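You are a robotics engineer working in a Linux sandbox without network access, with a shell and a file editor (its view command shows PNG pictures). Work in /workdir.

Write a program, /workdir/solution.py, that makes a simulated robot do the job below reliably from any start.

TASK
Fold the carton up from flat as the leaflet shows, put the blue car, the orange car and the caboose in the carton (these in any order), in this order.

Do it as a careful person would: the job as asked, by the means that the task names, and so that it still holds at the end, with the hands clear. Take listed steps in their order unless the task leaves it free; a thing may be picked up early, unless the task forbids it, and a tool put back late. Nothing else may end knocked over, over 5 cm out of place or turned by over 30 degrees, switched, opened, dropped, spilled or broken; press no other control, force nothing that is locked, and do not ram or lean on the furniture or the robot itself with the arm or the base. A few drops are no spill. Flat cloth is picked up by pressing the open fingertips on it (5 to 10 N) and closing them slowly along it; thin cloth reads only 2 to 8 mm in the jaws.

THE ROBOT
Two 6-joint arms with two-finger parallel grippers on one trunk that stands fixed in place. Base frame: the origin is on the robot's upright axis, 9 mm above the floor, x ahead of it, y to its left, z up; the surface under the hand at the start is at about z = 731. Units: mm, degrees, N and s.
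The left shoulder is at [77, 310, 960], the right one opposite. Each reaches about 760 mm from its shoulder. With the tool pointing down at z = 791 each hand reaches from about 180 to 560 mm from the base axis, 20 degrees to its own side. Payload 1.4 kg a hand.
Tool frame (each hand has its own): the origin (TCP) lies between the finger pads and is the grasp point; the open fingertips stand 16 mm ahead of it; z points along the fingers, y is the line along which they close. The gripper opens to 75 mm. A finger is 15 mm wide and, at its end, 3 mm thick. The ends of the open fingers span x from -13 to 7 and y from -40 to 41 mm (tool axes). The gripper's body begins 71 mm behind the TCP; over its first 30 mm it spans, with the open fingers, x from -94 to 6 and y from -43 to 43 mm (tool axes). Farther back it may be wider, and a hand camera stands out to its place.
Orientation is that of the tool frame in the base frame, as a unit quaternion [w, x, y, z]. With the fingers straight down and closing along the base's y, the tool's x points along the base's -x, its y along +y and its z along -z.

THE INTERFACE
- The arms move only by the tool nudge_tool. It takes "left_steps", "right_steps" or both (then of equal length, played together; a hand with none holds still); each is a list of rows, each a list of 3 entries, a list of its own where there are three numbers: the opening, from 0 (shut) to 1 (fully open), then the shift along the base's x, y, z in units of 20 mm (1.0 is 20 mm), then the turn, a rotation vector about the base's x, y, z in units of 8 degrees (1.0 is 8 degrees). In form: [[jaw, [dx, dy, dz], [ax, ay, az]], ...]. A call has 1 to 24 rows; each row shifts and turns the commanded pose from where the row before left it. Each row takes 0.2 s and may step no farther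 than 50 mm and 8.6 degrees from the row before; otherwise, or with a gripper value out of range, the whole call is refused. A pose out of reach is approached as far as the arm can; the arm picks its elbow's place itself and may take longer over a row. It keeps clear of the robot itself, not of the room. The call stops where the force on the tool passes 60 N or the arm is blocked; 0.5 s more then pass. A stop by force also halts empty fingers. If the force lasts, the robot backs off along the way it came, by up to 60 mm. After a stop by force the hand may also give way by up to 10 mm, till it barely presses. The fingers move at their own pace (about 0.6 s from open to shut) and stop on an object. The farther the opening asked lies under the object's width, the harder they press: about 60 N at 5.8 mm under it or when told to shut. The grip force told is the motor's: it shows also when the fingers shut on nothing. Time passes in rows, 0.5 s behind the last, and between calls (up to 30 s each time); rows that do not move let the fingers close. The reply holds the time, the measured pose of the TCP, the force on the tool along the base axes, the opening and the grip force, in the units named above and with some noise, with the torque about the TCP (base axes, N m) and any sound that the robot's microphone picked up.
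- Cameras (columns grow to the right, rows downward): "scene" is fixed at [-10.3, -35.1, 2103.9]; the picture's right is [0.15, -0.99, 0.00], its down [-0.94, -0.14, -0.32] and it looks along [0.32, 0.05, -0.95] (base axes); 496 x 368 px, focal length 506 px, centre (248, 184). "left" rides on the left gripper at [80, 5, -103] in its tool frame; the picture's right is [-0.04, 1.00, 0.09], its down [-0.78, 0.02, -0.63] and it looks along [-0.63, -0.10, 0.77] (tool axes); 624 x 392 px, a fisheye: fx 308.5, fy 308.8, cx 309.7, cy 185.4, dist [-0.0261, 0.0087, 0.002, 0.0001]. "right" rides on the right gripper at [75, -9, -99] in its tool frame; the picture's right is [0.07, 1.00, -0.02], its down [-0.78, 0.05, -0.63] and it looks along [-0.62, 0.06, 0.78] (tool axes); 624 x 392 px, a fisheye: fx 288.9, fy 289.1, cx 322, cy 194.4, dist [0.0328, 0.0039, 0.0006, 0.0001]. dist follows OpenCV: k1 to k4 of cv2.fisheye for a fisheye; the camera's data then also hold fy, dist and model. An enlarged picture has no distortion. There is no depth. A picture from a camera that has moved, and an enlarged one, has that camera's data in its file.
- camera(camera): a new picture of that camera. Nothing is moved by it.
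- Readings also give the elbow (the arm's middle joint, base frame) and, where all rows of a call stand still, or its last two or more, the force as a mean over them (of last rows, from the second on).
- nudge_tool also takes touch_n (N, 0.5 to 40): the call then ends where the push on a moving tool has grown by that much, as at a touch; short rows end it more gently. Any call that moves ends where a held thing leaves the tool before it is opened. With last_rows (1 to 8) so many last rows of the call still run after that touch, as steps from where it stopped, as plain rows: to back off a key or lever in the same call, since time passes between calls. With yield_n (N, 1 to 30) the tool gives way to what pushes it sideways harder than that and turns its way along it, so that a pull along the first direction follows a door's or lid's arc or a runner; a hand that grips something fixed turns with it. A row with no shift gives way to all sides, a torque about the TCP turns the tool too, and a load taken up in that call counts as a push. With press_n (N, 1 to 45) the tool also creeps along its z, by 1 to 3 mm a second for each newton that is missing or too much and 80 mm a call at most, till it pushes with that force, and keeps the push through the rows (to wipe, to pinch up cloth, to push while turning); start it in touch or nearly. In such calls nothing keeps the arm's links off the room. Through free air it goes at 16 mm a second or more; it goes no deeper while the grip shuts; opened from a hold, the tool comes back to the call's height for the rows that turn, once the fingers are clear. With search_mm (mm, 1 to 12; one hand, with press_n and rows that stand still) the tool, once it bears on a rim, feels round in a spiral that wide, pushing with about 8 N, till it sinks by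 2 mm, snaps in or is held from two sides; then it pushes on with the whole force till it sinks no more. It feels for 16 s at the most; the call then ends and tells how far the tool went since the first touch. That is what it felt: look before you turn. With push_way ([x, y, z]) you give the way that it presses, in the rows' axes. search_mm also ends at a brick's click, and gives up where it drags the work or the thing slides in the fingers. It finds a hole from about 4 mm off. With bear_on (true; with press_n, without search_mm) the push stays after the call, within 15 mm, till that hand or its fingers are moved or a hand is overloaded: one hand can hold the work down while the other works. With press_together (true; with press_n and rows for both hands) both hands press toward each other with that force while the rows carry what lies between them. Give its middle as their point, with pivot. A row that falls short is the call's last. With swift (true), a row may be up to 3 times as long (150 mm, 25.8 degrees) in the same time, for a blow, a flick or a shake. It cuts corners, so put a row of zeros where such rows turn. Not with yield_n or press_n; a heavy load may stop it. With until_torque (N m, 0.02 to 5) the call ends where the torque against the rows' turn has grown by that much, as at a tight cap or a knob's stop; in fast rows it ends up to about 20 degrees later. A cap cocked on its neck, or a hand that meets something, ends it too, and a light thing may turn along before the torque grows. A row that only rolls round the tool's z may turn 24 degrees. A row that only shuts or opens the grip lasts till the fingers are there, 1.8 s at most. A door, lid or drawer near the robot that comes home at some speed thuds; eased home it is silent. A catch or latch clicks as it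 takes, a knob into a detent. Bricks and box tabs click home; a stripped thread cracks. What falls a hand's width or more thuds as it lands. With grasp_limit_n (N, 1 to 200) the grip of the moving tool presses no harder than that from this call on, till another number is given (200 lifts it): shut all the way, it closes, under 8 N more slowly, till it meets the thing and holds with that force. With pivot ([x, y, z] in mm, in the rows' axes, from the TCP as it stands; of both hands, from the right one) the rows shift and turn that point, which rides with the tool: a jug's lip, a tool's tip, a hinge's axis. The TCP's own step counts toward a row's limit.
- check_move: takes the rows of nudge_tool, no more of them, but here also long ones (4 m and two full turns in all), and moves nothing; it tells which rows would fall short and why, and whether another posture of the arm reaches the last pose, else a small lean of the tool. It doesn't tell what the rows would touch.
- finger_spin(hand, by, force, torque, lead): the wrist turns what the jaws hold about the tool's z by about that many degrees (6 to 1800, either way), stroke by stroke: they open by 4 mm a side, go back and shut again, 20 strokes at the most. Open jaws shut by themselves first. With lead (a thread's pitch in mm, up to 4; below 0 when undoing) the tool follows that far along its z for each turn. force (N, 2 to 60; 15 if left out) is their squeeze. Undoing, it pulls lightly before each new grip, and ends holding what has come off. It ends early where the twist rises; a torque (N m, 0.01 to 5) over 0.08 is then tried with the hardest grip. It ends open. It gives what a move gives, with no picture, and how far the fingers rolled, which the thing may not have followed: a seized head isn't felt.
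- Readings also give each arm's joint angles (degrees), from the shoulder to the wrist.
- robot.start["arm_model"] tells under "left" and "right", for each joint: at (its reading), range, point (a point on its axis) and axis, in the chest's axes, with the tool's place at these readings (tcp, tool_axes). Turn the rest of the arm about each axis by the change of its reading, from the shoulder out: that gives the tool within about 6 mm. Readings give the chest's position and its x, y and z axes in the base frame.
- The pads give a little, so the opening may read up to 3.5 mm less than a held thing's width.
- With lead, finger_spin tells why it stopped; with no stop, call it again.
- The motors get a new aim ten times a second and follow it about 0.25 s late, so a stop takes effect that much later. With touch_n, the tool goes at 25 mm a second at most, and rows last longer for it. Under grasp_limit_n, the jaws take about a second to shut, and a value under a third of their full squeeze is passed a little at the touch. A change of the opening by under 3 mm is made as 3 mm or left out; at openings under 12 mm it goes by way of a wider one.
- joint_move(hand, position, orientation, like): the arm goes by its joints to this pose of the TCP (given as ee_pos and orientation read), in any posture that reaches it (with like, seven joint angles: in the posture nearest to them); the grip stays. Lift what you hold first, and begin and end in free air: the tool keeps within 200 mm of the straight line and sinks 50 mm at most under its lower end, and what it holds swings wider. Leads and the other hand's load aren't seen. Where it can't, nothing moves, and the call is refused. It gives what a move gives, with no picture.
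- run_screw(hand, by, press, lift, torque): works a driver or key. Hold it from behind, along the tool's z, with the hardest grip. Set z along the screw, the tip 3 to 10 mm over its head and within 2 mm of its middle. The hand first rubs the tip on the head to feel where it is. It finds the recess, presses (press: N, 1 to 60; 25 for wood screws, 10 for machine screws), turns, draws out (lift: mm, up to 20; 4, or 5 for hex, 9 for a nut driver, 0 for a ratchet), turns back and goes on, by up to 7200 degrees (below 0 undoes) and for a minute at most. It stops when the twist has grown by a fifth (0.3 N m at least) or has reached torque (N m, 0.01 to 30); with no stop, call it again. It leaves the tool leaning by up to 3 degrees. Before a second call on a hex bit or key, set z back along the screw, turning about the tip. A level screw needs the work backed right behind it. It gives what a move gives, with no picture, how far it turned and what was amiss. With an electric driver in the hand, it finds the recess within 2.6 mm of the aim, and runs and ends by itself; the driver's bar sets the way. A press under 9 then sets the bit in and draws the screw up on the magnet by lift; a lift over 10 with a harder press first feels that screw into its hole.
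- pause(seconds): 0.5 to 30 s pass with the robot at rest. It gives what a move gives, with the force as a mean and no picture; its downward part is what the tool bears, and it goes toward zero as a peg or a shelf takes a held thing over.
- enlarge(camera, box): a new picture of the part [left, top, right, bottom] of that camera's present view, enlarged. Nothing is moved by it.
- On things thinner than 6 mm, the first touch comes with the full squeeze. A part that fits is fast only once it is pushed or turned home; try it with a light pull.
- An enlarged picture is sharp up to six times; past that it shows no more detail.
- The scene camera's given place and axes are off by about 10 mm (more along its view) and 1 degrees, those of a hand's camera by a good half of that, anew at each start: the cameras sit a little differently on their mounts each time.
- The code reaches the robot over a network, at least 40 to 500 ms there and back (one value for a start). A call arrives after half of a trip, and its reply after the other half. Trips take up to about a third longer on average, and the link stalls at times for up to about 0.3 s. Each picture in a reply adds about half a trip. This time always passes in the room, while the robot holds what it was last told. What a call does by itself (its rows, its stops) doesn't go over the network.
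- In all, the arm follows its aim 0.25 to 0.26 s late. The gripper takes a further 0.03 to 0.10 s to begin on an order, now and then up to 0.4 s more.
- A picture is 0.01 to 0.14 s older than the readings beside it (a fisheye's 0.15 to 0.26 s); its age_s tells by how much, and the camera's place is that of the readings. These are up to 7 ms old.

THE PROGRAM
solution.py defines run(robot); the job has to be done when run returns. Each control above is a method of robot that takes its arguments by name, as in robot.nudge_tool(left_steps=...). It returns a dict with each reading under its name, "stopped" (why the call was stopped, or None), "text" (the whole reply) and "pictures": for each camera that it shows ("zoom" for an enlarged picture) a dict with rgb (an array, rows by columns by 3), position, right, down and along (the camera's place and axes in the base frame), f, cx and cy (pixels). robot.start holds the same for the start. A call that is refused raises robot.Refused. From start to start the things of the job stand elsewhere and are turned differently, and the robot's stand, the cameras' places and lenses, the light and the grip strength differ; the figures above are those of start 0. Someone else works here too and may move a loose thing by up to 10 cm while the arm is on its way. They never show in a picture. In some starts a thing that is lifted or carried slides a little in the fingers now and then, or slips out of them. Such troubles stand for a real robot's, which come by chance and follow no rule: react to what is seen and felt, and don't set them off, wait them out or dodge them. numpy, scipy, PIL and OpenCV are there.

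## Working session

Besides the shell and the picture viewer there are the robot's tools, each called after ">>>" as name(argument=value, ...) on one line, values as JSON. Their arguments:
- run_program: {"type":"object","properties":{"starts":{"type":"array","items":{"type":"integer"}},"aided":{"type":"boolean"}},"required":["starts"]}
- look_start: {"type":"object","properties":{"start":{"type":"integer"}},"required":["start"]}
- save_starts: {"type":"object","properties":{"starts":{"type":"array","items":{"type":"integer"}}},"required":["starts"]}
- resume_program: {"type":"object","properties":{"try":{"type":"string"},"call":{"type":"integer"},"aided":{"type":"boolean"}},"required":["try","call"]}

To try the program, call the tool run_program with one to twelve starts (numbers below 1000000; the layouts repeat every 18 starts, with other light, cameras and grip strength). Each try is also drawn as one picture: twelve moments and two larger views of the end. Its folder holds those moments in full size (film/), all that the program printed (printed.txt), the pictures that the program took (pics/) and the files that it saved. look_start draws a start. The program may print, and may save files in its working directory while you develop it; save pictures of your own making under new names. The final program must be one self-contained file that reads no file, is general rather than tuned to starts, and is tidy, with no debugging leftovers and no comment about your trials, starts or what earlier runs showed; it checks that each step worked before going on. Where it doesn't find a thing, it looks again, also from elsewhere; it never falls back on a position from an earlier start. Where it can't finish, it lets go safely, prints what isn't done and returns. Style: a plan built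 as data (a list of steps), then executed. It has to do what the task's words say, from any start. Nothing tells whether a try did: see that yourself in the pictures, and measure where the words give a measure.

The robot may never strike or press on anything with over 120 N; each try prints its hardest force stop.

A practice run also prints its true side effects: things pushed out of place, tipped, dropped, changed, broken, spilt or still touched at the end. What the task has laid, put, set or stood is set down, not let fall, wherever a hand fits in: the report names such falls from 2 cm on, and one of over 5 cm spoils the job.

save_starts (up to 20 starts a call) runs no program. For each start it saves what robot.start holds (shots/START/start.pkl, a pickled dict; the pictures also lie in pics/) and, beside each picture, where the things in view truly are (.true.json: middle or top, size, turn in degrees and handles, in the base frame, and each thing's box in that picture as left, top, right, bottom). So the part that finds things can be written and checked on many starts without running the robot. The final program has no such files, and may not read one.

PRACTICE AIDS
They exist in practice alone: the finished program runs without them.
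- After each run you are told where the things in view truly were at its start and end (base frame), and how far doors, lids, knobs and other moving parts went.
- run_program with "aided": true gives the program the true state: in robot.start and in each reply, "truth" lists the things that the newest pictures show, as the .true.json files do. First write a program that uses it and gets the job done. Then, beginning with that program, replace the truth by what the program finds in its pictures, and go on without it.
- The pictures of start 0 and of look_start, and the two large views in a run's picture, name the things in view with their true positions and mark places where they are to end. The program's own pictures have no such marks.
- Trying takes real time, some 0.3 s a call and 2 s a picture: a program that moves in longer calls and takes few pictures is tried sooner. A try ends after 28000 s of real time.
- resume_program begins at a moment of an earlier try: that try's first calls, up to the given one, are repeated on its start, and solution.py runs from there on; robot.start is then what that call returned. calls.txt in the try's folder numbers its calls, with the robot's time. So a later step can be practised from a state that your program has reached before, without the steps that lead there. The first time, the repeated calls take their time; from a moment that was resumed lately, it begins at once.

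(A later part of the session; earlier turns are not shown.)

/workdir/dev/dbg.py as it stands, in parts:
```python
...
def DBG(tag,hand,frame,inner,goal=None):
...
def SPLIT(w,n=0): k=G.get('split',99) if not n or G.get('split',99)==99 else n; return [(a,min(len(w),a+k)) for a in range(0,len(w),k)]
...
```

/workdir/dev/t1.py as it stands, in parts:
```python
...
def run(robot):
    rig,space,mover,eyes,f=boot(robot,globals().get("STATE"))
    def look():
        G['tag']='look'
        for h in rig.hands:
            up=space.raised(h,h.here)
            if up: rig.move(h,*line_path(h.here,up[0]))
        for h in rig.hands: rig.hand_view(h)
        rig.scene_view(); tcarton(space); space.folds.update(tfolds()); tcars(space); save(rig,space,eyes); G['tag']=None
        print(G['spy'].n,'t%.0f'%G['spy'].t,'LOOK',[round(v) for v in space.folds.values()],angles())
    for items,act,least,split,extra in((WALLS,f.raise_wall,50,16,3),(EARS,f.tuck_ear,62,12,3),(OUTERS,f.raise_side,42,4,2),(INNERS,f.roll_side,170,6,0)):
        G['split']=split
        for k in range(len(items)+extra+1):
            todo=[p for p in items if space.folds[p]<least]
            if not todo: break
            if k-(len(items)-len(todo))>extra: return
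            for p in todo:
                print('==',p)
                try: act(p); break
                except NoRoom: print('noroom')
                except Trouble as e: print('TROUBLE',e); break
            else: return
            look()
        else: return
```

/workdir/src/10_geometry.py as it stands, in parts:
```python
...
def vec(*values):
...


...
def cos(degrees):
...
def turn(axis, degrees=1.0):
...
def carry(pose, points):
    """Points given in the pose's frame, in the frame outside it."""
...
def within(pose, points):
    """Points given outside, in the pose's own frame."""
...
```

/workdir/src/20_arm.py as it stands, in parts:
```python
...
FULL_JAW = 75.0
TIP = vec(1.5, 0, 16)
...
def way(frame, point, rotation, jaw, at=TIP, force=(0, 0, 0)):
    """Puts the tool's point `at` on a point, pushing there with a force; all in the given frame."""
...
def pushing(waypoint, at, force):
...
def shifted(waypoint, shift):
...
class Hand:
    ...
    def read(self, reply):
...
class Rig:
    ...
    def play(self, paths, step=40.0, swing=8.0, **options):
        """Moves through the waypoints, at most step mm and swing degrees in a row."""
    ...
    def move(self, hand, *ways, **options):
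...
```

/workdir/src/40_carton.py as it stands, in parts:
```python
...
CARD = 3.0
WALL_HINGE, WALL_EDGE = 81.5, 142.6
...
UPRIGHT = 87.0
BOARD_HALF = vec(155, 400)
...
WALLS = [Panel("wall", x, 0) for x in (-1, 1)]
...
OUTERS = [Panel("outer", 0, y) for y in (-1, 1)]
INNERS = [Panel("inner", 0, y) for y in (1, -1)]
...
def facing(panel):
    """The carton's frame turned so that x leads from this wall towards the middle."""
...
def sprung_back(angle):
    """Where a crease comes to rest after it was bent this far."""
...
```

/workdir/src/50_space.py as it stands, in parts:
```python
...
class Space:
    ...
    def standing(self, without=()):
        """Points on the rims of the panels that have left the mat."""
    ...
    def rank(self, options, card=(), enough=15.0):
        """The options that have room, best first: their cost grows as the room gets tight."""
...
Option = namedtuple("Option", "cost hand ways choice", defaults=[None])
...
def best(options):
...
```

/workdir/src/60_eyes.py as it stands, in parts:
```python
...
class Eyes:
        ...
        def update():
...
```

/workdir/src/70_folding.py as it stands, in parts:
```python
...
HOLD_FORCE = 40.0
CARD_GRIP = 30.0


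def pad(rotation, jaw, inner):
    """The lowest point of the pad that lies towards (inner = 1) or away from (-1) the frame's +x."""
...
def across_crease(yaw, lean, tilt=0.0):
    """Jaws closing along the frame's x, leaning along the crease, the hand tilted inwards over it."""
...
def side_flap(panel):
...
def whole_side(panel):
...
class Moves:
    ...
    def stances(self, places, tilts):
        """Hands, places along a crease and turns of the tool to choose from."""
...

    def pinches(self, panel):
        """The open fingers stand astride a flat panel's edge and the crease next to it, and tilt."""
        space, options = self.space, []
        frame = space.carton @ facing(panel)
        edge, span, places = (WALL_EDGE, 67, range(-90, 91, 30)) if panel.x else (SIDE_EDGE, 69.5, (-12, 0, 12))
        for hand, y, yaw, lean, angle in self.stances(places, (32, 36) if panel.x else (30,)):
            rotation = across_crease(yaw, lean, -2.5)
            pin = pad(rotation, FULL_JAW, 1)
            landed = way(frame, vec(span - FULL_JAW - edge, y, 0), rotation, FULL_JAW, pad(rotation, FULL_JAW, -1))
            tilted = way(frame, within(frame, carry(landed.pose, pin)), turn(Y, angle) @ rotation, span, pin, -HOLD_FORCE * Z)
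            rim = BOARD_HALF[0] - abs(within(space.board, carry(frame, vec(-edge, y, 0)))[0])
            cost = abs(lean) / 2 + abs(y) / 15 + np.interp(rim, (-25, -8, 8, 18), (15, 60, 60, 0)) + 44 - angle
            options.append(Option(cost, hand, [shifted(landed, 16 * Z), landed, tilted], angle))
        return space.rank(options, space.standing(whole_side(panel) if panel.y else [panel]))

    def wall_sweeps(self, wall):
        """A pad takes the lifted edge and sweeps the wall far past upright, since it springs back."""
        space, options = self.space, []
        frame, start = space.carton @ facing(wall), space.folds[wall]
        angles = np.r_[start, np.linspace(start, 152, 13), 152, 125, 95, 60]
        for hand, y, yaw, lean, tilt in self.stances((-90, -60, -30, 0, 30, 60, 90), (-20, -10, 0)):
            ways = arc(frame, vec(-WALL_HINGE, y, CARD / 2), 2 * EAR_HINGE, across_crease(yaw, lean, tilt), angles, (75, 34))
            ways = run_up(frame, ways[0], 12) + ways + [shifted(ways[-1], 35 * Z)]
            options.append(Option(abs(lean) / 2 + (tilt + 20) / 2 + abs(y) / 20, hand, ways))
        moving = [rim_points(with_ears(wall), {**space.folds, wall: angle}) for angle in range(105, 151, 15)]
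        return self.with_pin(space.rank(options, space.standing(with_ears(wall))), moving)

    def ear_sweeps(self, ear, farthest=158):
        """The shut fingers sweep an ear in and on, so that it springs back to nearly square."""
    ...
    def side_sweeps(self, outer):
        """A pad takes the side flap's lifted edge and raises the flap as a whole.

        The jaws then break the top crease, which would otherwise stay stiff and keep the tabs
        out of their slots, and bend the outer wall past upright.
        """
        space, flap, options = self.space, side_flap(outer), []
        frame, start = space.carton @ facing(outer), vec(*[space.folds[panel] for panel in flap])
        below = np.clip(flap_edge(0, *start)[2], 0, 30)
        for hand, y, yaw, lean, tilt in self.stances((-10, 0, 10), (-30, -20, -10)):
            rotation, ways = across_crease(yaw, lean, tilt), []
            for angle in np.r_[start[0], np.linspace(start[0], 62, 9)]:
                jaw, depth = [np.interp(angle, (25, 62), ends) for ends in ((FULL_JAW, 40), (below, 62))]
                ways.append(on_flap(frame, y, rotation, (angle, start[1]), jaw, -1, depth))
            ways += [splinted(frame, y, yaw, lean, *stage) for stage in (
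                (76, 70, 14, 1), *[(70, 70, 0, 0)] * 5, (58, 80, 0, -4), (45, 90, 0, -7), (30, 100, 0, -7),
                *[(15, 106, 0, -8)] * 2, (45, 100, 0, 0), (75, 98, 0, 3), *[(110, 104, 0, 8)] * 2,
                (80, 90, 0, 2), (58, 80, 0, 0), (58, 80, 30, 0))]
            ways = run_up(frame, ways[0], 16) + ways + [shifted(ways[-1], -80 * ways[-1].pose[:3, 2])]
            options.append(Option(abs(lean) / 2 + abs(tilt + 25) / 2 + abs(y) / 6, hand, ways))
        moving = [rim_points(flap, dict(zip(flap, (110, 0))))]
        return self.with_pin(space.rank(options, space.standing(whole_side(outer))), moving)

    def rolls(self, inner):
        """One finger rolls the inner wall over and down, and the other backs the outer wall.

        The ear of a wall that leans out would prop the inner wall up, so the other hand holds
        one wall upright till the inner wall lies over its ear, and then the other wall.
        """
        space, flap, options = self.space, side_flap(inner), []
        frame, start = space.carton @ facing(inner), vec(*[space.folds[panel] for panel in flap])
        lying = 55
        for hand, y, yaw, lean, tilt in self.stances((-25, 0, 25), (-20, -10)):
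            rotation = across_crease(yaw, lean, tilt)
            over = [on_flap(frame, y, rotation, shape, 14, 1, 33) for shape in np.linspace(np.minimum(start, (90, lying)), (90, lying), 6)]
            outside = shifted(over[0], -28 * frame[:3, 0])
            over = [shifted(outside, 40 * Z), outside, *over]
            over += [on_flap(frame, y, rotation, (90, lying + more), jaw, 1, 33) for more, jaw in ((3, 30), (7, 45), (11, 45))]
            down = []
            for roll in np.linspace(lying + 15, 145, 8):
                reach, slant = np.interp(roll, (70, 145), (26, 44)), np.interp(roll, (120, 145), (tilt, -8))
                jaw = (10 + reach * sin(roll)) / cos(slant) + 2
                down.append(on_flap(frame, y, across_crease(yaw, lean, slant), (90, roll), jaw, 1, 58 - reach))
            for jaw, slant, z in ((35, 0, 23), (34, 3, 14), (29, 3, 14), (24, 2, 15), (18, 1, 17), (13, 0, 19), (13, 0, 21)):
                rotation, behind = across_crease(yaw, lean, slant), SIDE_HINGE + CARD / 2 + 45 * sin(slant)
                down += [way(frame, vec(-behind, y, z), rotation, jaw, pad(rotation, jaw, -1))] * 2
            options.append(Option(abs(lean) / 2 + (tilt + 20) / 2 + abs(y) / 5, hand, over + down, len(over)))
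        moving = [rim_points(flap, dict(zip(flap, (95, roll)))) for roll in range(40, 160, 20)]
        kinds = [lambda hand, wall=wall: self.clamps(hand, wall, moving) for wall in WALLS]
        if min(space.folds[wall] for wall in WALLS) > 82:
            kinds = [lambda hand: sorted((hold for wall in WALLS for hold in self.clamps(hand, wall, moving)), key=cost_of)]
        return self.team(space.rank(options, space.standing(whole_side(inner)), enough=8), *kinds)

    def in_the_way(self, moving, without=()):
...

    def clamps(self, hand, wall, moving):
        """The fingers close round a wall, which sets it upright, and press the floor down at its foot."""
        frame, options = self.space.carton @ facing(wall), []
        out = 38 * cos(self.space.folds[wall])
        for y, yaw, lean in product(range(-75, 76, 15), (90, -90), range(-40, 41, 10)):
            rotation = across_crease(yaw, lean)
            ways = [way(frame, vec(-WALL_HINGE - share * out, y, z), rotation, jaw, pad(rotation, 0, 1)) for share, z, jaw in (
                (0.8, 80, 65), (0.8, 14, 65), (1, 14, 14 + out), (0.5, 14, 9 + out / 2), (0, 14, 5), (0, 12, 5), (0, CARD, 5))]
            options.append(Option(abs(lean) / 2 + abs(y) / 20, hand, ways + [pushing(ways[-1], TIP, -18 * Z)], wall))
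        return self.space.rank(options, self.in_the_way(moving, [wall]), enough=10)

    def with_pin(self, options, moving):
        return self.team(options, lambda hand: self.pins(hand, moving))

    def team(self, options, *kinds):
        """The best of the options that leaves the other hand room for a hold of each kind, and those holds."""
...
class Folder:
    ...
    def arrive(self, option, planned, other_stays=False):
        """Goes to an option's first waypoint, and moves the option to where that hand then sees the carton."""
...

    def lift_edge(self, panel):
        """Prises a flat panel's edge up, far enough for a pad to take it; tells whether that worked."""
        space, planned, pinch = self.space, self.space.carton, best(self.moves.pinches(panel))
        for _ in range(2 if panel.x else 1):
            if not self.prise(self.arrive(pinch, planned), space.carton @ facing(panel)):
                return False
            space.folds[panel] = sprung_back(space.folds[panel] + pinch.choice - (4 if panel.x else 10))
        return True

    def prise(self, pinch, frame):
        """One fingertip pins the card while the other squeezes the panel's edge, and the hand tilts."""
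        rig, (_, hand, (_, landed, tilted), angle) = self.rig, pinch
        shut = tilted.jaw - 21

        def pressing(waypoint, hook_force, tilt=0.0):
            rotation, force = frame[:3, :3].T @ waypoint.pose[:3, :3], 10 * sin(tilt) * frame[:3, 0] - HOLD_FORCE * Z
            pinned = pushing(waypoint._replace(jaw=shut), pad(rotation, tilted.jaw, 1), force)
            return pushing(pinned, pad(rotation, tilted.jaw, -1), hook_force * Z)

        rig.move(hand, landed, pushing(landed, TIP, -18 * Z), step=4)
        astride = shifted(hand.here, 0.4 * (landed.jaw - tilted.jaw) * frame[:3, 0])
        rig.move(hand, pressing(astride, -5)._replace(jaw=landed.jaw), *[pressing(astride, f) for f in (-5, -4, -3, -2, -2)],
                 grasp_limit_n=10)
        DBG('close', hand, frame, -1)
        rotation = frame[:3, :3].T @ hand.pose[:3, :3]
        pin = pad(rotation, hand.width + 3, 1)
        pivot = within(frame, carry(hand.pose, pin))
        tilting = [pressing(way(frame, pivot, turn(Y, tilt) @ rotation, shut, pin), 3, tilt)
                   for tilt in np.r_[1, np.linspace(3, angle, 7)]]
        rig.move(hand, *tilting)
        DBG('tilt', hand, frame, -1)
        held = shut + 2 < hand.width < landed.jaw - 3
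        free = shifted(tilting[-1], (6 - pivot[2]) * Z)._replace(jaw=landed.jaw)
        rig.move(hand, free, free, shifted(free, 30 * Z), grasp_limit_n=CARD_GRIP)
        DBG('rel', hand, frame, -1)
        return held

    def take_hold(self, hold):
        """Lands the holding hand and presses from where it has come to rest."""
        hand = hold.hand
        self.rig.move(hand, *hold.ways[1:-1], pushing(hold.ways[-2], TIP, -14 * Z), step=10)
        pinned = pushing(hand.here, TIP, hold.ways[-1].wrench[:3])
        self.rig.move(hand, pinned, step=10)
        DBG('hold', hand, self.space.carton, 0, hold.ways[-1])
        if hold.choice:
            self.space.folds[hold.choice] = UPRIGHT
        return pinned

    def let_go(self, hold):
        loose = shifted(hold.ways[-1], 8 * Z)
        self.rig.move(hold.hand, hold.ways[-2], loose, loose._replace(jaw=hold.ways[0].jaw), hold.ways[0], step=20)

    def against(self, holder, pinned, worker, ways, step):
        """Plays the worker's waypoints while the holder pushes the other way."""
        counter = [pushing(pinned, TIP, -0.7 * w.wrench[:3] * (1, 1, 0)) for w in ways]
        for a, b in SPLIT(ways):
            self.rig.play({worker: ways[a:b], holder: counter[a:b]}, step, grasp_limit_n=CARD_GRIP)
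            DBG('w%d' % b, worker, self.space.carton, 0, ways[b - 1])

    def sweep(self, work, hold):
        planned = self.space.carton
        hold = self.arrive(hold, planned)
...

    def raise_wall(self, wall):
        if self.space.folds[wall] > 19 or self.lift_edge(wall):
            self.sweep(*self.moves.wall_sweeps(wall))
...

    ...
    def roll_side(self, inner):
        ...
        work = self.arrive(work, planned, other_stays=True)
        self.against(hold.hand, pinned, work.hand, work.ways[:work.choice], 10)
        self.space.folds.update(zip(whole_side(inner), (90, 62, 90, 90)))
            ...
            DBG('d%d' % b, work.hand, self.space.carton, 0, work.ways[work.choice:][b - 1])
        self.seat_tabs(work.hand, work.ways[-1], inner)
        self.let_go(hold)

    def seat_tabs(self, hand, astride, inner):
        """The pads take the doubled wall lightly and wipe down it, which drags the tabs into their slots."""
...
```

```bash
cd /workdir
python3 - <<'EOF'
p='src/70_folding.py'; s=open(p).read()
s=s.replace('''        frame, start = space.carton @ facing(outer), vec(*[space.folds[panel] for panel in flap])
        below''','''        frame, start = space.carton @ facing(outer), np.maximum([space.folds[panel] for panel in flap], (7, 0))
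        below''')
s=s.replace('''        return self.with_pin(space.rank(options, space.standing(whole_side(outer))), moving)
''','''        return self.team(space.rank(options, space.standing(whole_side(outer))), lambda hand: self.clamps(hand, WALLS, moving))
''')
s=s.replace('''        kinds = [lambda hand, wall=wall: self.clamps(hand, wall, moving) for wall in WALLS]
        if min(space.folds[wall] for wall in WALLS) > 82:
            kinds = [lambda hand: sorted((hold for wall in WALLS for hold in self.clamps(hand, wall, moving)), key=cost_of)]
''','''        turns = [WALLS] if min(space.folds[wall] for wall in WALLS) > 82 else [[wall] for wall in WALLS]
        kinds = [lambda hand, walls=walls: self.clamps(hand, walls, moving) for walls in turns]
''')
a=s.index('    def clamps'); b=s.index('    def with_pin')
s=s[:a]+'''    def clamps(self, hand, walls, moving):
        """The fingers close round one of the walls, which sets it upright, and press the floor down at its foot."""
        ranked = []
        for wall in walls:
            frame, out, options = self.space.carton @ facing(wall), 38 * cos(self.space.folds[wall]), []
            for y, yaw, lean in product(range(-75, 76, 15), (90, -90), range(-40, 41, 10)):
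                rotation = across_crease(yaw, lean)
                ways = [way(frame, vec(-WALL_HINGE - share * out, y, z), rotation, jaw, pad(rotation, 0, 1)) for share, z, jaw in (
                    (0.8, 80, 65), (0.8, 14, 65), (1, 14, 14 + out), (0.5, 14, 9 + out / 2), (0, 14, 5), (0, 12, 5), (0, CARD, 5))]
                options.append(Option(abs(lean) / 2 + abs(y) / 20, hand, ways + [pushing(ways[-1], TIP, -22 * Z)], wall))
            ranked += self.space.rank(options, self.in_the_way(moving, [wall]), enough=10)
        return ranked

'''+s[b:]
a=s.index('    def pinches'); b=s.index('    def wall_sweeps')
s=s[:a]+'''    def pinches(self, wall, span=67.0):
        """The open fingers stand astride a flat wall, from its edge to past its crease, and tilt."""
        space, options = self.space, []
        frame = space.carton @ facing(wall)
        for hand, y, yaw, lean, angle in self.stances(range(-90, 91, 30), (32, 36)):
            rotation = across_crease(yaw, lean, -2.5)
            pin = pad(rotation, FULL_JAW, 1)
            landed = way(frame, vec(span - FULL_JAW - WALL_EDGE, y, 0), rotation, FULL_JAW, pad(rotation, FULL_JAW, -1))
            tilted = way(frame, within(frame, carry(landed.pose, pin)), turn(Y, angle) @ rotation, span, pin, -HOLD_FORCE * Z)
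            rim = BOARD_HALF[0] - abs(within(space.board, carry(frame, vec(-WALL_EDGE, y, 0)))[0])
            cost = abs(lean) / 2 + abs(y) / 15 + np.interp(rim, (-25, -8, 8, 18), (15, 60, 60, 0)) + 36 - angle
            options.append(Option(cost, hand, [shifted(landed, 25 * Z), landed, tilted], angle))
        return space.rank(options, space.standing([wall]))

'''+s[b:]
a=s.index('    def lift_edge'); b=s.index('    def prise')
s=s[:a]+'''    def lift_edge(self, wall):
        """Prises a flat wall's edge up, far enough for a pad to take it; tells whether that worked."""
        space, planned, pinch = self.space, self.space.carton, best(self.moves.pinches(wall))
        while space.folds[wall] < LIFTED:
            if not self.prise(self.arrive(pinch, planned), space.carton @ facing(wall)):
                return False
            space.folds[wall] = sprung_back(space.folds[wall] + pinch.choice - 2)
        return True

'''+s[b:]
s=s.replace("CARD_GRIP = 30.0","CARD_GRIP = 30.0\nLIFTED = 18.0").replace("if self.space.folds[wall] > 19 or","if self.space.folds[wall] >= LIFTED or")
a=s.index('    def sweep('); b=s.index('        self.against(hold.hand, pinned, work.hand, work.ways[:work.choice]')
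s=s[:a]+'''    def take_places(self, work, hold):
        """One hand takes its hold, and the other comes to the start of its work."""
        planned = self.space.carton
        hold = self.take_hold(self.arrive(hold, planned))
        return self.arrive(work, planned, other_stays=True), hold

    def sweep(self, work, hold):
        work, hold = self.take_places(work, hold)
        self.against(hold, work.hand, work.ways)
        self.let_go(hold)

    def raise_wall(self, wall):
        if self.space.folds[wall] >= LIFTED or self.lift_edge(wall):
            self.sweep(*self.moves.wall_sweeps(wall))
            self.space.folds[wall] = sprung_back(137)

    def tuck_ear(self, ear):
        self.sweep(*self.moves.ear_sweeps(ear))
        self.space.folds[ear] = sprung_back(150)

    def raise_side(self, outer):
        """The holding hand tips the carton up for a moment, so that a fingertip gets under the flat flap."""
        rig, (work, hold) = self.rig, self.take_places(*self.moves.side_sweeps(outer))
        gripped = hold.ways[-2]._replace(jaw=0)
        if self.space.folds[outer] < 15:
            rig.move(hold.hand, *[gripped] * 4, shifted(gripped, 32 * Z), step=10, grasp_limit_n=CARD_GRIP)
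        DBG('hoist', hold.hand, self.space.carton, 0)
        rig.move(work.hand, *work.ways[1:3], step=9)
        DBG('under', work.hand, self.space.carton, 0, work.ways[2])
        rig.move(hold.hand, gripped, hold.ways[-1], step=10)
        DBG('down', hold.hand, self.space.carton, 0)
        self.against(hold, work.hand, work.ways[3:])
        self.let_go(hold)
        self.space.folds.update(zip(side_flap(outer), (sprung_back(105), 25)))

    def roll_side(self, inner):
        planned = self.space.carton
        work, hold, *further = self.moves.rolls(inner)
        work, hold = self.take_places(work, hold)
'''+s[b:]
a=s.index('        self.against(hold.hand, pinned, work.hand, work.ways[:work.choice]'); b=s.index('        self.seat_tabs(work.hand')
s=s[:a]+'''        self.against(hold, work.hand, work.ways[:work.choice])
        self.space.folds.update(zip(whole_side(inner), (90, 62, 90, 90)))
        for second in further:
            self.let_go(hold)
            hold = self.take_hold(self.arrive(second, planned, other_stays=True))
        self.against(hold, work.hand, work.ways[work.choice:])
'''+s[b:]
a=s.index('    def take_hold'); b=s.index('    def take_places')
s=s[:a]+'''    def take_hold(self, hold):
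        """Lands the holding hand and presses from where it has come to rest; gives the hold as it was taken."""
        hand = hold.hand
        self.rig.move(hand, *hold.ways[1:-1], pushing(hold.ways[-2], TIP, -10 * Z), step=10)
        landed = [hand.here, pushing(hand.here, TIP, hold.ways[-1].wrench[:3])]
        self.rig.move(hand, landed[1], step=10)
        DBG('hold', hand, self.space.carton, 0, hold.ways[-1])
        if hold.choice:
            self.space.folds[hold.choice] = UPRIGHT
        return hold._replace(ways=hold.ways[:-1] + landed)

    def let_go(self, hold):
        loose = shifted(hold.ways[-3], 8 * Z)
        self.rig.move(hold.hand, hold.ways[-2], loose, loose._replace(jaw=hold.ways[0].jaw), hold.ways[0], step=20)

    def against(self, hold, worker, ways):
        """Plays the worker's waypoints while the holder pushes the other way."""
        counter = [pushing(hold.ways[-1], TIP, -0.7 * w.wrench[:3] * (1, 1, 0)) for w in ways]
        for a, b in SPLIT(ways):
            self.rig.play({worker: ways[a:b], hold.hand: counter[a:b]}, step=9, grasp_limit_n=CARD_GRIP)
            DBG('w%d' % b, worker, self.space.carton, 0, ways[b - 1])

'''+s[b:]
s=s.replace("gripped = hold.ways[-2]._replace(jaw=0)","gripped = hold.ways[-3]._replace(jaw=0)")
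open(p,'w').write(s)
EOF
OMP_NUM_THREADS=1 python3 tmp/a.py 0 && ./build.sh dev/dbg.py dev/state.py dev/t1.py
```

```text
0 [407.  32.] -3 Pl0 l13+19 Pr14 r23+13 l14+6 l16+12 r13+6 r19+6 r2+26 l3+57 l0+29+56 r0+12 26s
```

>>> resume_program(try="047_start0", call=181, aided=true)

```text
start 0: the program ran to its end; ended at 540 s after 113 calls; force stops 0; side effects: none; picture: runs/051_start0/film.png
truly, at the start (base frame, mm): carton middle [407.0, 32.0, 741.0], turned -93.0 degrees; blue car middle [557.0, -308.0, 764.0], turned -135.0 degrees; carton inside top [411.0, 32.0, 743.0], turned -93.0 degrees; orange car middle [407.0, -367.0, 762.0], turned 41.0 degrees; caboose middle [376.0, 389.0, 768.0], turned -83.0 degrees; carton right front ear middle [288.0, -106.0, 741.0], turned to -0.0 degrees (shut 90.0, open 0.0); carton right wall top middle [397.0, -143.0, 741.0], turned to 0.0 degrees (shut 90.0, open 0.0); carton right inner wall middle [395.0, -177.0, 741.0], turned to 0.0 degrees (shut 90.0, open 0.0); carton right outer wall middle [399.0, -109.0, 741.0], turned to 0.0 degrees (shut 90.0, open 0.0); carton front wall middle [295.0, 38.0, 741.0], turned to -0.0 degrees (shut 90.0, open 0.0); carton left inner wall middle [419.0, 240.0, 741.0], turned to 0.0 degrees (shut 90.0, open 0.0); carton right back ear middle [509.0, -119.0, 741.0], turned to -0.0 degrees (shut 90.0, open 0.0); stock box kit board middle [403.0, 30.0, 735.0], turned -82.0 degrees; carton left front ear middle [305.0, 183.0, 741.0], turned to -0.0 degrees (shut 90.0, open 0.0); carton left wall top middle [417.0, 207.0, 741.0], turned to -0.0 degrees (shut 90.0, open 0.0); carton left outer wall middle [415.0, 173.0, 741.0], turned to 0.0 degrees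 (shut 90.0, open 0.0)
truly, at the end (base frame, mm): carton middle [398.0, 28.0, 741.0], turned -94.0 degrees; blue car middle [557.0, -308.0, 764.0], turned -135.0 degrees; carton inside top [402.0, 28.0, 743.0], turned -94.0 degrees; orange car middle [407.0, -367.0, 762.0], turned 41.0 degrees; caboose middle [376.0, 389.0, 768.0], turned -83.0 degrees; carton left inner wall middle [413.0, 218.0, 792.0], turned to 0.8 degrees (shut 90.0, open 0.0); carton left front ear middle [350.0, 146.0, 781.0], turned to 80.7 degrees (shut 90.0, open 0.0); carton right back ear middle [443.0, -88.0, 779.0], turned to 81.7 degrees (shut 90.0, open 0.0); carton left wall top middle [411.0, 198.0, 766.0], turned to 31.2 degrees (shut 90.0, open 0.0); carton back wall middle [487.0, 22.0, 771.0], turned to 75.4 degrees (shut 90.0, open 0.0); carton right inner wall middle [385.0, -142.0, 811.0], turned to 0.6 degrees (shut 90.0, open 0.0); carton left outer wall middle [409.0, 167.0, 752.0], turned to 20.8 degrees (shut 90.0, open 0.0); carton left back ear middle [461.0, 140.0, 779.0], turned to 75.8 degrees (shut 90.0, open 0.0); carton right wall top middle [386.0, -134.0, 779.0], turned to 41.8 degrees (shut 90.0, open 0.0); carton right outer wall middle [388.0, -108.0, 758.0], turned to 33.7 degrees (shut 90.0, open 0.0); carton right front ear middle [332.0, -81.0, 781.0], turned to 79.7 degrees (shut 90.0, open 0.0)
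truly, parts that move: carton right front ear turns from 90 (shut) to 0 (open) degrees: -0 at the start, -0 to 106 on the way, 79.7 at the end; carton right wall top turns from 90 (shut) to 0 (open) degrees: 0 at the start, 0 to 86.2 on the way, 41.8 at the end; carton right inner wall turns from 90 (shut) to 0 (open) degrees: 0 at the start, -10 to 13.5 on the way, 0.6 at the end; carton right outer wall turns from 90 (shut) to 0 (open) degrees: 0 at the start, 0 to 91.6 on the way, 33.7 at the end; carton front wall turns from 90 (shut) to 0 (open) degrees: -0 at the start, -0 to 86.9 on the way, 70 at the end; carton left inner wall turns from 90 (shut) to 0 (open) degrees: 0 at the start, -1.8 to 10.9 on the way, 0.8 at the end; carton right back ear turns from 90 (shut) to 0 (open) degrees: -0 at the start, -0 to 109.8 on the way, 81.7 at the end; carton left front ear turns from 90 (shut) to 0 (open) degrees: -0 at the start, -0 to 95.2 on the way, 80.7 at the end
8] w3 g31 F [-2  2  5] H22 lfe=81 liw=6 low=12 lwt=86
235 w24 l [-4.   4.1  7. ] w3 g31 F [-6 11 10] H21 fw=86 lbe=95 lfe=95 liw=-2 low=91 lwt=17 row=30
236 w28 l [ 0.5 -2.  -2.9] w29 g0 F [ 8 -1 -1] H19 fw=87 lbe=78 lfe=84 liw=0 low=44 lwt=33
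242 t443 LOOK [72, 59, 81, 78, 80, 81, 34, 44, 33, 33] fw=72 lfe=81 row=34 c=(405, 27, 741, -94)
== Panel(kind='outer', x=0, y=-1)
  -> l cost 28 [97. 75. 14.] z [0. 0.] x [0. 1.]
249 hold l [-6.6  0.2 -3.5] w4 g2 F [ 6 -3 12] H-4 bw=86 lbe=82 lfe=80 low=39 c=(400, 28, 741, -94)
  -> r cost 24 [  -6. -163.   73.] z [37. 15.] x [-0.8  0.2]
252 hoist l [79.6 75.  -0.6] w4 g1 F [ 5 -2 13] H3 
253 under r [0.6 2.6 1.5] w65 g0 F [-3 -4  2] H12 c=(399, 28, 741, -94)
254 down l [79.1 75.2 -0.6] w5 g2 F [ 6 -3 14] H1 bw=85 lbe=78 low=31 riw=2 rwt=36
255 w4 r [4.  4.8 4.7] w57 g1 F [-4 -5  2] H12 lbe=79 low=32 rbe=82 row=44 rwt=37
256 w8 r [2.7 2.  2.9] w44 g0 F [-3 -5  1] H12 rbe=84 row=54 rwt=40
257 w12 r [  3.1 -18.3  -4.7] w3 g23 F [ -5 -10   7] H12 low=31 rbe=83 riw=-5 row=45 rwt=37
258 w16 r [  2.9 -12.1  -1.9] w3 g30 F [-3 -5  2] H12 rbe=82 riw=1 row=42 rwt=40 c=(399, 28, 742, -94)
259 w20 r [ 1.6 -2.7 -1.3] w2 g30 F [-1 -3  5] H11 bw=86 riw=11 row=8 rwt=86 c=(398, 29, 741, -94)
260 w24 r [ 1.8 -9.5  8.9] w2 g30 F [-10 -13  18] H12 bw=85 fw=70 low=33 rbe=110 rfe=97 riw=-10 row=92 rwt=28
261 w28 r [4.8 3.6 1.6] w30 g0 F [ 5  2 -1] H15 rfe=80 riw=1 row=44 rwt=42
267 t489 LOOK [70, 75, 80, 78, 80, 82, 43, 34, 33, 43] bw=75 lbe=78 low=34 rbe=82 row=43 c=(400, 28, 741, -94)
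== Panel(kind='outer', x=0, y=1)
  -> r cost 19 [ 89. -75.  14.] z [0. 0.] x [ 0. -1.]
275 hold r [-4.7  0.2 -6.8] w7 g12 F [ 2  1 19] H2 bw=87 lbe=77 low=21 rbe=84 row=41
  -> l cost 22 [  4. 164.  79.] z [ 37. -22.] x [-0.8 -0.3]
279 hoist r [ 76.5 -75.1  -3.9] w7 g12 F [ 2  0 18] H2 liw=1
280 under l [-2.4 -6.5  2.5] w65 g0 F [0 1 4] H18 low=20 lwt=31 row=39
281 down r [ 77.7 -74.8  -3.8] w5 g0 F [ 4  4 20] H4 bw=85 low=26 rbe=82 row=36 c=(398, 28, 741, -94)
282 w4 l [-3.4 -7.   2.6] w57 g0 F [-3  2  4] H18 low=29
283 w8 l [-3.8 -7.2  2.1] w44 g0 F [0 2 4] H18 low=30
284 w12 l [ 1.5 -4.8  2. ] w5 g0 F [-3  0  2] H19 
285 w16 l [-4.1  7.5 -3.9] w0 g22 F [-4  2  0] H20 lbe=76 low=22 rbe=84 row=34
286 w20 l [-15.6   2.3  -8.5] w0 g22 F [-3  2  4] H19 bw=86 lfe=83 low=6 rbe=82
287 w24 l [  2.8 -29.1  -0.4] w0 g22 F [-4  5  1] H19 lfe=81 low=21
288 w28 l [ 6.3 -3.4  2. ] w30 g0 F [ 4 -2 -2] H20 
294 t540 LOOK [70, 75, 81, 76, 80, 82, 34, 21, 32, 42] bw=75
```

```bash
cd /workdir; head -c -2900 runs/051_start0/printed.txt
```

```text
== Panel(kind='outer', x=0, y=-1)
  -> l cost 26 [-98.  70.  16.] z [  0. -19.] x [-0.   0.9]
  ! 190 stopped in row 13 (left hand): the held thing left the tool; the commanded pose is now the measured one
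192 hold l [-1.8  3.5 -3.1] w4 g0 F [ 1  0 21] H-1 bw=59 fw=86 lbe=78 lfe=80 rbe=81 rfe=80 c=(407, 30, 741, -93)
  -> r cost 2 [   0. -212.   21.] z [ 0. 28.] x [-1.  0.]
198 hoist l [-79.2  74.6  33.1] w2 g30 F [ 1  0 -5] H-1 fw=79 c=(407, 27, 757, -93)
199 under r [-2.2  1.1  1.4] w75 g1 F [ 0 -4  0] H-2 fw=81 row=2 c=(403, 33, 757, -93)
200 down l [-85.5  81.9   0.2] w5 g0 F [ 0 -1 20] H2 fw=86 riw=2 row=5 rwt=2 c=(403, 35, 741, -93)
201 w4 r [-2.3  0.6 -2.1] w75 g1 F [ 1 -4 -4] H22 fw=87 riw=9 row=14 rwt=10
202 w8 r [-3.7 -2.3 -0.4] w46 g1 F [-7 -4  1] H22 fw=86 rfe=83 riw=7 row=43 rwt=11
203 w12 r [-1.6 -1.4 -0.2] w7 g0 F [ 2 -1  1] H20 rfe=86 riw=2 row=62 rwt=5 c=(404, 35, 741, -93)
204 w16 r [-0.6 -0.   0.3] w3 g26 F [-6 -2  1] H21 riw=4 row=56 rwt=18 c=(404, 36, 741, -93)
205 w20 r [-1.4  1.3  1.6] w3 g29 F [-4 -4  8] H22 rfe=80 riw=14 row=17 rwt=75
206 w24 r [-2.8 -6.5  5.9] w3 g26 F [ -6 -15   6] H22 rbe=95 rfe=106 riw=-2 row=91 rwt=17
207 w28 r [ 1.3  1.6 -2.7] w30 g0 F [ 0  0 -3] H23 fw=87 rbe=82 rfe=84 riw=0 row=45 rwt=33
213 t388 LOOK [72, 59, 80, 78, 80, 82, 44, 0, 0, 32] fw=72 rfe=80 row=44 c=(406, 35, 741, -93)
== Panel(kind='outer', x=0, y=1)
  -> r cost 66 [-91. -70.  16.] z [-0. 19.] x [-0.  -0.9]
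221 hold r [-0.7 -6.9 -3. ] w5 g2 F [ 2  2 18] H-3 fw=87 rfe=84 row=41 c=(407, 35, 741, -93)
  -> l cost 4 [ 10. 212.  21.] z [  0. -28.] x [-1. -0.]
227 hoist r [-81.  -76.7  32.9] w2 g31 F [ 2  0 -4] H1 fw=79 rfe=80 row=40 c=(406, 38, 757, -93)
228 under l [-2.1 -3.3 -0.1] w75 g0 F [ 7  4 -4] H-4 fw=80 low=2 c=(403, 32, 756, -94)
229 down r [-86.  -84.8   0.1] w5 g3 F [ 1  2 19] H-4 fw=87 liw=2 low=4 lwt=2 rbe=81 rfe=79 row=28 
```

```bash
cd /workdir && sed -n 21,28p runs/051_start0/printed.txt; ls runs/051_start0/pics | grep png | tr '\n' ' '; ls runs/051_start0/view* | tr '\n' ' '
```

```text
227 hoist r [-81.  -76.7  32.9] w2 g31 F [ 2  0 -4] H1 fw=79 rfe=80 row=40 c=(406, 38, 757, -93)
228 under l [-2.1 -3.3 -0.1] w75 g0 F [ 7  4 -4] H-4 fw=80 low=2 c=(403, 32, 756, -94)
229 down r [-86.  -84.8   0.1] w5 g3 F [ 1  2 19] H-4 fw=87 liw=2 low=4 lwt=2 rbe=81 rfe=79 row=28 c=(404, 28, 741, -94)
230 w4 l [-1.1 -3.8 -1.2] w75 g0 F [ 6  4 -3] H22 liw=8 low=15 lwt=9 rfe=80
231 w8 l [-2.3  3.2 -1.2] w46 g2 F [6 6 0] H22 fw=86 lfe=81 liw=11 low=33 lwt=30 row=30
232 w12 l [-2.8  1.   0.2] w3 g7 F [-8  2  1] H22 fw=87 lfe=86 liw=0 low=61 lwt=10 row=29 c=(404, 27, 741, -94)
233 w16 l [-2.3  1.5 -1. ] w3 g31 F [-8  1  1] H21 lfe=85 liw=3 low=51 lwt=26
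234 w20 l [-2.6 -3.6 -1.8] w3 g31 F [-2  2  5] H22 lfe=81 liw=6 low=12 lwt=86
211_scene.png 212_left.png 213_right.png 214_scene.png 216_left.png 225_right.png 243_left.png 244_right.png 245_scene.png 248_right.png 256_left.png 274_left.png 275_right.png 276_scene.png 278_left.png 285_right.png 300_left.png 301_right.png 302_scene.png 305_right.png 312_left.png 328_left.png 329_right.png 330_scene.png runs/051_start0/view_186.pkl runs/051_start0/view_194.pkl runs/051_start0/view_211.pkl runs/051_start0/view_212.pkl runs/051_start0/view_213.pkl runs/051_start0/view_216.pkl runs/051_start0/view_223.pkl runs/051_start0/view_240.pkl runs/051_start0/view_241.pkl runs/051_start0/view_242.pkl runs/051_start0/view_244.pkl runs/051_start0/view_251.pkl runs/051_start0/view_265.pkl runs/051_start0/view_266.pkl runs/051_start0/view_267.pkl runs/051_start0/view_270.pkl runs/051_start0/view_277.pkl runs/051_start0/view_292.pkl runs/051_start0/view_293.pkl runs/051_start0/view_294.pkl 
```

```bash
cd /workdir
python3 - <<'EOF'
p='src/70_folding.py'; s=open(p).read()
s=s.replace("np.maximum([space.folds[panel] for panel in flap], (7, 0))","np.clip([space.folds[panel] for panel in flap], (7, 0), (15, 60))")
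s=s.replace('''*[(110, 104, 0, 8)] * 2,
                (80, 90, 0, 2), (58, 80, 0, 0), (58, 80, 30, 0))]''','''(91, 96, 0, 4),
                (70, 85, 0, 1), (48, 78, 0, 0), (48, 78, 30, 0))]''').replace("and bend the outer wall past upright","and stand the outer wall upright")
s=s.replace("dict(zip(flap, (110, 0)))","dict(zip(flap, (92, 5)))")
s=s.replace("np.minimum(start, (90, lying)), (90, lying), 6)","np.minimum(start, (18, lying)), (90, lying), 7)")
s=s.replace("self.in_the_way(moving, [wall]), enough=10)","self.in_the_way(moving, [wall] + OUTERS + INNERS), enough=10)")
open(p,'w').write(s)
p='dev/t1.py'; s=open(p).read()
s=s.replace("f.raise_side,42,4,2","f.raise_side,17,7,2").replace("170,6,0","170,4,0")
open(p,'w').write(s)
EOF
python3 tools/mkstate.py runs/051_start0/state_242.pkl; OMP_NUM_THREADS=1 python3 tmp/a.py 0 && ./build.sh dev/dbg.py dev/state.py dev/t1.py; sed -n 243,247p runs/051_start0/calls.txt | cut -c1-100
```

```text
0 [407.  32.] -3 Pl0 l13+19 Pr14 r23+13 l14+6 l16+12 r13+6 r19+6 r2+12 l3+12 l0+12+18 r0+12 27s
243 449.4 s nudge_tool
244 449.4 s camera
245 450.5 s nudge_tool
246 451.4 s nudge_tool
247 452.4 s nudge_tool
```

>>> resume_program(try="051_start0", call=245, aided=true)

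```text
start 0: the program ran to its end; ended at 456 s after 8 calls; force stops 0; side effects: none; picture: runs/052_start0/film.png
truly, at the start (base frame, mm): carton middle [407.0, 32.0, 741.0], turned -93.0 degrees; blue car middle [557.0, -308.0, 764.0], turned -135.0 degrees; carton inside top [411.0, 32.0, 743.0], turned -93.0 degrees; orange car middle [407.0, -367.0, 762.0], turned 41.0 degrees; caboose middle [376.0, 389.0, 768.0], turned -83.0 degrees; carton right front ear middle [288.0, -106.0, 741.0], turned to -0.0 degrees (shut 90.0, open 0.0); carton right wall top middle [397.0, -143.0, 741.0], turned to 0.0 degrees (shut 90.0, open 0.0); carton right inner wall middle [395.0, -177.0, 741.0], turned to 0.0 degrees (shut 90.0, open 0.0); carton right outer wall middle [399.0, -109.0, 741.0], turned to 0.0 degrees (shut 90.0, open 0.0); carton front wall middle [295.0, 38.0, 741.0], turned to -0.0 degrees (shut 90.0, open 0.0); carton left inner wall middle [419.0, 240.0, 741.0], turned to 0.0 degrees (shut 90.0, open 0.0); carton right back ear middle [509.0, -119.0, 741.0], turned to -0.0 degrees (shut 90.0, open 0.0); stock box kit board middle [403.0, 30.0, 735.0], turned -82.0 degrees; carton left front ear middle [305.0, 183.0, 741.0], turned to -0.0 degrees (shut 90.0, open 0.0); carton left wall top middle [417.0, 207.0, 741.0], turned to -0.0 degrees (shut 90.0, open 0.0); carton left outer wall middle [415.0, 173.0, 741.0], turned to 0.0 degrees (shut 90.0, open 0.0)
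truly, at the end (base frame, mm): carton middle [407.0, 26.0, 741.0], turned -95.0 degrees; blue car middle [557.0, -308.0, 764.0], turned -135.0 degrees; carton inside top [411.0, 26.0, 743.0], turned -95.0 degrees; orange car middle [407.0, -367.0, 762.0], turned 41.0 degrees; caboose middle [376.0, 389.0, 768.0], turned -83.0 degrees; carton back wall middle [504.0, 17.0, 768.0], turned to 58.4 degrees (shut 90.0, open 0.0); carton left back ear middle [482.0, 135.0, 785.0], turned to 78.0 degrees (shut 90.0, open 0.0); carton right front ear middle [341.0, -83.0, 781.0], turned to 79.7 degrees (shut 90.0, open 0.0); stock box leaflet middle [716.0, 0.0, 864.0], turned -80.0 degrees; carton right back ear middle [462.0, -92.0, 786.0], turned to 81.2 degrees (shut 90.0, open 0.0); stock box kit board middle [402.0, 30.0, 735.0], turned -82.0 degrees; carton front wall middle [316.0, 34.0, 771.0], turned to 71.9 degrees (shut 90.0, open 0.0); carton right inner wall middle [391.0, -148.0, 810.0], turned to 0.1 degrees (shut 90.0, open 0.0); carton left outer wall middle [418.0, 159.0, 762.0], turned to 42.8 degrees (shut 90.0, open 0.0); carton right wall top middle [392.0, -136.0, 779.0], turned to 32.8 degrees (shut 90.0, open 0.0); carton right outer wall middle [395.0, -110.0, 759.0], turned to 34.7 degrees (shut 90.0, open 0.0)
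truly, parts that move: carton right front ear turns from 90 (shut) to 0 (open) degrees: -0 at the start, -0 to 106 on the way, 79.7 at the end; carton right wall top turns from 90 (shut) to 0 (open) degrees: 0 at the start, 0 to 75.1 on the way, 32.8 at the end; carton right inner wall turns from 90 (shut) to 0 (open) degrees: 0 at the start, -2.1 to 13.5 on the way, 0.1 at the end; carton right outer wall turns from 90 (shut) to 0 (open) degrees: 0 at the start, 0 to 91.1 on the way, 34.7 at the end; carton front wall turns from 90 (shut) to 0 (open) degrees: -0 at the start, -0 to 86.9 on the way, 71.9 at the end; carton left inner wall turns from 90 (shut) to 0 (open) degrees: 0 at the start, -1.8 to 10.9 on the way, 0.5 at the end; carton right back ear turns from 90 (shut) to 0 (open) degrees: -0 at the start, -0 to 95.3 on the way, 81.2 at the end; carton left front ear turns from 90 (shut) to 0 (open) degrees: -0 at the start, -0 to 95.2 on the way, 80.7 at the end
== Panel(kind='inner', x=0, y=1)
  -> r cost 11 [-91. -75.  14.] z [0. 0.] x [-0. -1.]
  ! 246 left hand out of reach, approached as far as the arm can: row 9 (row 9: joint 6 at its end (1 is at the shoulder); short by 8.0 mm and 6.0 degrees)
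TROUBLE a pose was out of reach
250 t455 LOOK [72, 58, 81, 78, 80, 81, 35, 43, 33, 33] bw=58 fw=72 lbe=78 lfe=81 low=43 lwt=33 rbe=81 rfe=80 row=35 rwt=33 c=(407, 26, 741, -95)
```

```bash
cd /workdir; head -c -2900 runs/052_start0/printed.txt
```

```text
(no output)
```

>>> resume_program(try="051_start0", call=242, aided=true)

```text
start 0: the program ran to its end; ended at 581 s after 87 calls; force stops 1, the hardest at 118 N; side effects: none; picture: runs/053_start0/film.png
truly, at the start (base frame, mm): carton middle [407.0, 32.0, 741.0], turned -93.0 degrees; blue car middle [557.0, -308.0, 764.0], turned -135.0 degrees; carton inside top [411.0, 32.0, 743.0], turned -93.0 degrees; orange car middle [407.0, -367.0, 762.0], turned 41.0 degrees; caboose middle [376.0, 389.0, 768.0], turned -83.0 degrees; carton right front ear middle [288.0, -106.0, 741.0], turned to -0.0 degrees (shut 90.0, open 0.0); carton right wall top middle [397.0, -143.0, 741.0], turned to 0.0 degrees (shut 90.0, open 0.0); carton right inner wall middle [395.0, -177.0, 741.0], turned to 0.0 degrees (shut 90.0, open 0.0); carton right outer wall middle [399.0, -109.0, 741.0], turned to 0.0 degrees (shut 90.0, open 0.0); carton front wall middle [295.0, 38.0, 741.0], turned to -0.0 degrees (shut 90.0, open 0.0); carton left inner wall middle [419.0, 240.0, 741.0], turned to 0.0 degrees (shut 90.0, open 0.0); carton right back ear middle [509.0, -119.0, 741.0], turned to -0.0 degrees (shut 90.0, open 0.0); stock box kit board middle [403.0, 30.0, 735.0], turned -82.0 degrees; carton left front ear middle [305.0, 183.0, 741.0], turned to -0.0 degrees (shut 90.0, open 0.0); carton left wall top middle [417.0, 207.0, 741.0], turned to -0.0 degrees (shut 90.0, open 0.0); carton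 left outer wall middle [415.0, 173.0, 741.0], turned to 0.0 degrees (shut 90.0, open 0.0)
truly, at the end (base frame, mm): carton middle [407.0, 28.0, 741.0], turned -94.0 degrees; blue car middle [557.0, -308.0, 764.0], turned -135.0 degrees; carton inside top [411.0, 28.0, 743.0], turned -94.0 degrees; orange car middle [407.0, -367.0, 762.0], turned 41.0 degrees; caboose middle [376.0, 389.0, 768.0], turned -83.0 degrees; carton right wall top middle [399.0, -80.0, 803.0], turned to 80.5 degrees (shut 90.0, open 0.0); carton right inner wall middle [400.0, -76.0, 773.0], turned to 98.7 degrees (shut 90.0, open 0.0); carton right outer wall middle [399.0, -83.0, 772.0], turned to 89.6 degrees (shut 90.0, open 0.0); carton left wall top middle [415.0, 135.0, 803.0], turned to 80.6 degrees (shut 90.0, open 0.0); carton front wall middle [326.0, 34.0, 772.0], turned to 90.3 degrees (shut 90.0, open 0.0); carton left front ear middle [371.0, 138.0, 770.0], turned to 89.7 degrees (shut 90.0, open 0.0); carton left inner wall middle [414.0, 131.0, 773.0], turned to 98.7 degrees (shut 90.0, open 0.0); carton left outer wall middle [415.0, 139.0, 772.0], turned to 89.6 degrees (shut 90.0, open 0.0); carton back wall middle [489.0, 22.0, 772.0], turned to 89.2 degrees (shut 90.0, open 0.0); stock box kit board middle [402.0, 31.0, 735.0], turned -82.0 degrees; caboose fourth wheelset middle [382.0, 336.0, 746.0], turned to 0.1 degrees (shut 0.0, open 360.0)
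truly, parts that move: carton right front ear turns from 90 (shut) to 0 (open) degrees: -0 at the start, -0 to 106 on the way, 89.7 at the end; carton right wall top turns from 90 (shut) to 0 (open) degrees: 0 at the start, 0 to 99.7 on the way, 80.5 at the end; carton right inner wall turns from 90 (shut) to 0 (open) degrees: 0 at the start, -2.1 to 109.7 on the way, 98.7 at the end; carton right outer wall turns from 90 (shut) to 0 (open) degrees: 0 at the start, 0 to 91.1 on the way, 89.6 at the end; carton front wall turns from 90 (shut) to 0 (open) degrees: -0 at the start, -0 to 90.3 on the way, 90.3 at the end; carton left inner wall turns from 90 (shut) to 0 (open) degrees: 0 at the start, -1.8 to 108.8 on the way, 98.7 at the end; carton right back ear turns from 90 (shut) to 0 (open) degrees: -0 at the start, -0 to 95.3 on the way, 89.7 at the end; carton left front ear turns from 90 (shut) to 0 (open) degrees: -0 at the start, -0 to 99.4 on the way, 89.7 at the end
 c=(405, 27, 742, -94)
275 seat l [ -3.3 103.4   3.5] w20 g12 F [ 4 -2 18] H22 row=29 c=(404, 27, 741, -94)
  ! 276 stopped in row 6 (left hand): the held thing left the tool; the commanded pose is now the measured one
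279 seat l [ -5.7 108.8   9.7] w9 g24 F [ 2 -1 30] H22 liw=103 low=90 lwt=77 rbe=83 rfe=79 row=31 c=(405, 28, 741, -94)
  ! 282 heard: click, click
282 seat l [ -2.  107.7   0.5] w9 g14 F [-1 -1 20] H23 liw=100 lwt=81 c=(404, 28, 741, -94)
284 off l [  2.1 105.4  81.9] w26 g0 F [ 1  0 -2] H22 liw=99 lwt=80
290 t515 LOOK [86, 88, 90, 90, 79, 83, 31, 90, 179, 33] fw=86 c=(404, 28, 741, -95)
== Panel(kind='inner', x=0, y=-1)
  -> l cost 12 [-84.  55.  15.] z [  0. -10.] x [-0.  1.]
297 hold l [-2.   0.3 -2. ] w5 g0 F [ 3 -3 16] H-3 c=(403, 27, 741, -94)
  -> r cost 0 [  -0. -240.   33.] z [ 0. 19.] x [-1.  0.]
303 w4 r [-1.4  4.9 -1.3] w16 g0 F [-1 -1 -4] H17 rbe=84 rfe=80 riw=2 row=32 rwt=38
304 w8 r [-1.2  4.4  2.1] w16 g0 F [-6 -4  1] H16 rbe=89 rfe=88 riw=3 row=78 rwt=43
305 w12 r [-1.5  5.5  2.5] w45 g0 F [-1  0  4] H15 rfe=89 riw=7 row=82 rwt=63
306 w4 r [-2.9  6.  12.4] w48 g0 F [-2 -4 22] H14 fw=87 rbe=90 rfe=90 riw=8 row=90
307 w8 r [-2.5  3.8  4.4] w38 g1 F [-5 -4  6] H16 riw=32 rwt=100
308 w12 r [-3.1  3.1  4.5] w34 g2 F [-5 -5  5] H17 riw=51 rwt=99
309 w16 r [-2.8  2.3  0.5] w25 g12 F [6 4 2] H17 riw=67 rwt=94
310 w20 r [-1.   3.5 -1.4] w19 g26 F [-2 -1 -4] H17 riw=86 row=89 rwt=82 c=(404, 28, 742, -94)
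311 w22 r [-1.   3.6 -2.9] w19 g29 F [ 4  3 -5] H19 riw=87 row=90 rwt=81 c=(405, 28, 742, -94)
313 seat r [  -1.3 -101.4    5.3] w20 g9 F [ 1  0 17] H17 row=89 c=(405, 28, 741, -94)
316 seat r [  -0.9 -103.2   -0.3] w15 g7 F [ 0 -1 12] H17 fw=88 riw=103 row=90 rwt=71 c=(405, 28, 741, -93)
  ! 318 stopped in row 3 (left hand): the held thing left the tool; the commanded pose is now the measured one
320 seat r [   1.  -107.1   -1.1] w9 g10 F [-4  1 16] H20 fw=90 riw=105 rwt=75 c=(406, 29, 741, -93)
323 seat r [  -3.1 -109.3    8.4] w9 g38 F [ 1  2 37] H20 riw=102 rwt=79
  ! 324 heard: click, click
  ! 324 stopped in row 2 (right hand): the force on the tool passed its limit at 118 N (the readings are from after the stop); the commanded pose is now the measured one
TROUBLE stopped in row 2 (right hand): the force on the tool passed its limit at 118 N (the readings are from after the stop); the commanded pose is now the measured one
329 t581 LOOK [90, 89, 90, 90, 90, 90, 90, 90, 179, 179] bw=89 lwt=81 riw=99 rwt=80 c=(407, 28, 741, -94)
```

```bash
cd /workdir; head -c -2900 runs/053_start0/printed.txt
```

```text
== Panel(kind='inner', x=0, y=1)
  -> r cost 11 [-91. -75.  14.] z [0. 0.] x [-0. -1.]
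251 hold r [ 1.6  1.2 -2.2] w9 g9 F [ 1  2 20] H-3 bw=59 fw=86 lbe=78 lfe=81 low=42 lwt=33 rbe=81 rfe=79 row=29 rwt=33 c=(405, 27, 741, -94)
  -> l cost 0 [ -0. 240.  34.] z [  0. -19.] x [-1. -0.]
257 w4 l [-1.3 -1.6 -2.2] w14 g0 F [ 0  1 -3] H17 lfe=83 low=41 row=28
258 w8 l [-2.8 -1.8 -1.1] w14 g0 F [-4  1 -2] H17 lbe=89 lfe=88 liw=3 low=78 lwt=44 row=29
259 w12 l [-2.9 -2.8  1.4] w45 g0 F [2 0 5] H18 lbe=105 lfe=89 liw=6 low=83 lwt=63 rfe=80
  -> r cost 18 [ 97. -70.  16.] z [ 0. 19.] x [ 0.  -0.9]
267 hold r [-7.1 -5.4 -8.7] w7 g11 F [ 0 -2 22] H4 bw=87 fw=80 lbe=89 lfe=88 liw=7 low=82 lwt=64 row=30 c=(404, 27, 741, -94)
268 w4 l [-2.6 -2.1  2.9] w48 g1 F [-3  1  6] H23 lbe=90 lfe=99 liw=12 low=89 lwt=76
269 w8
```

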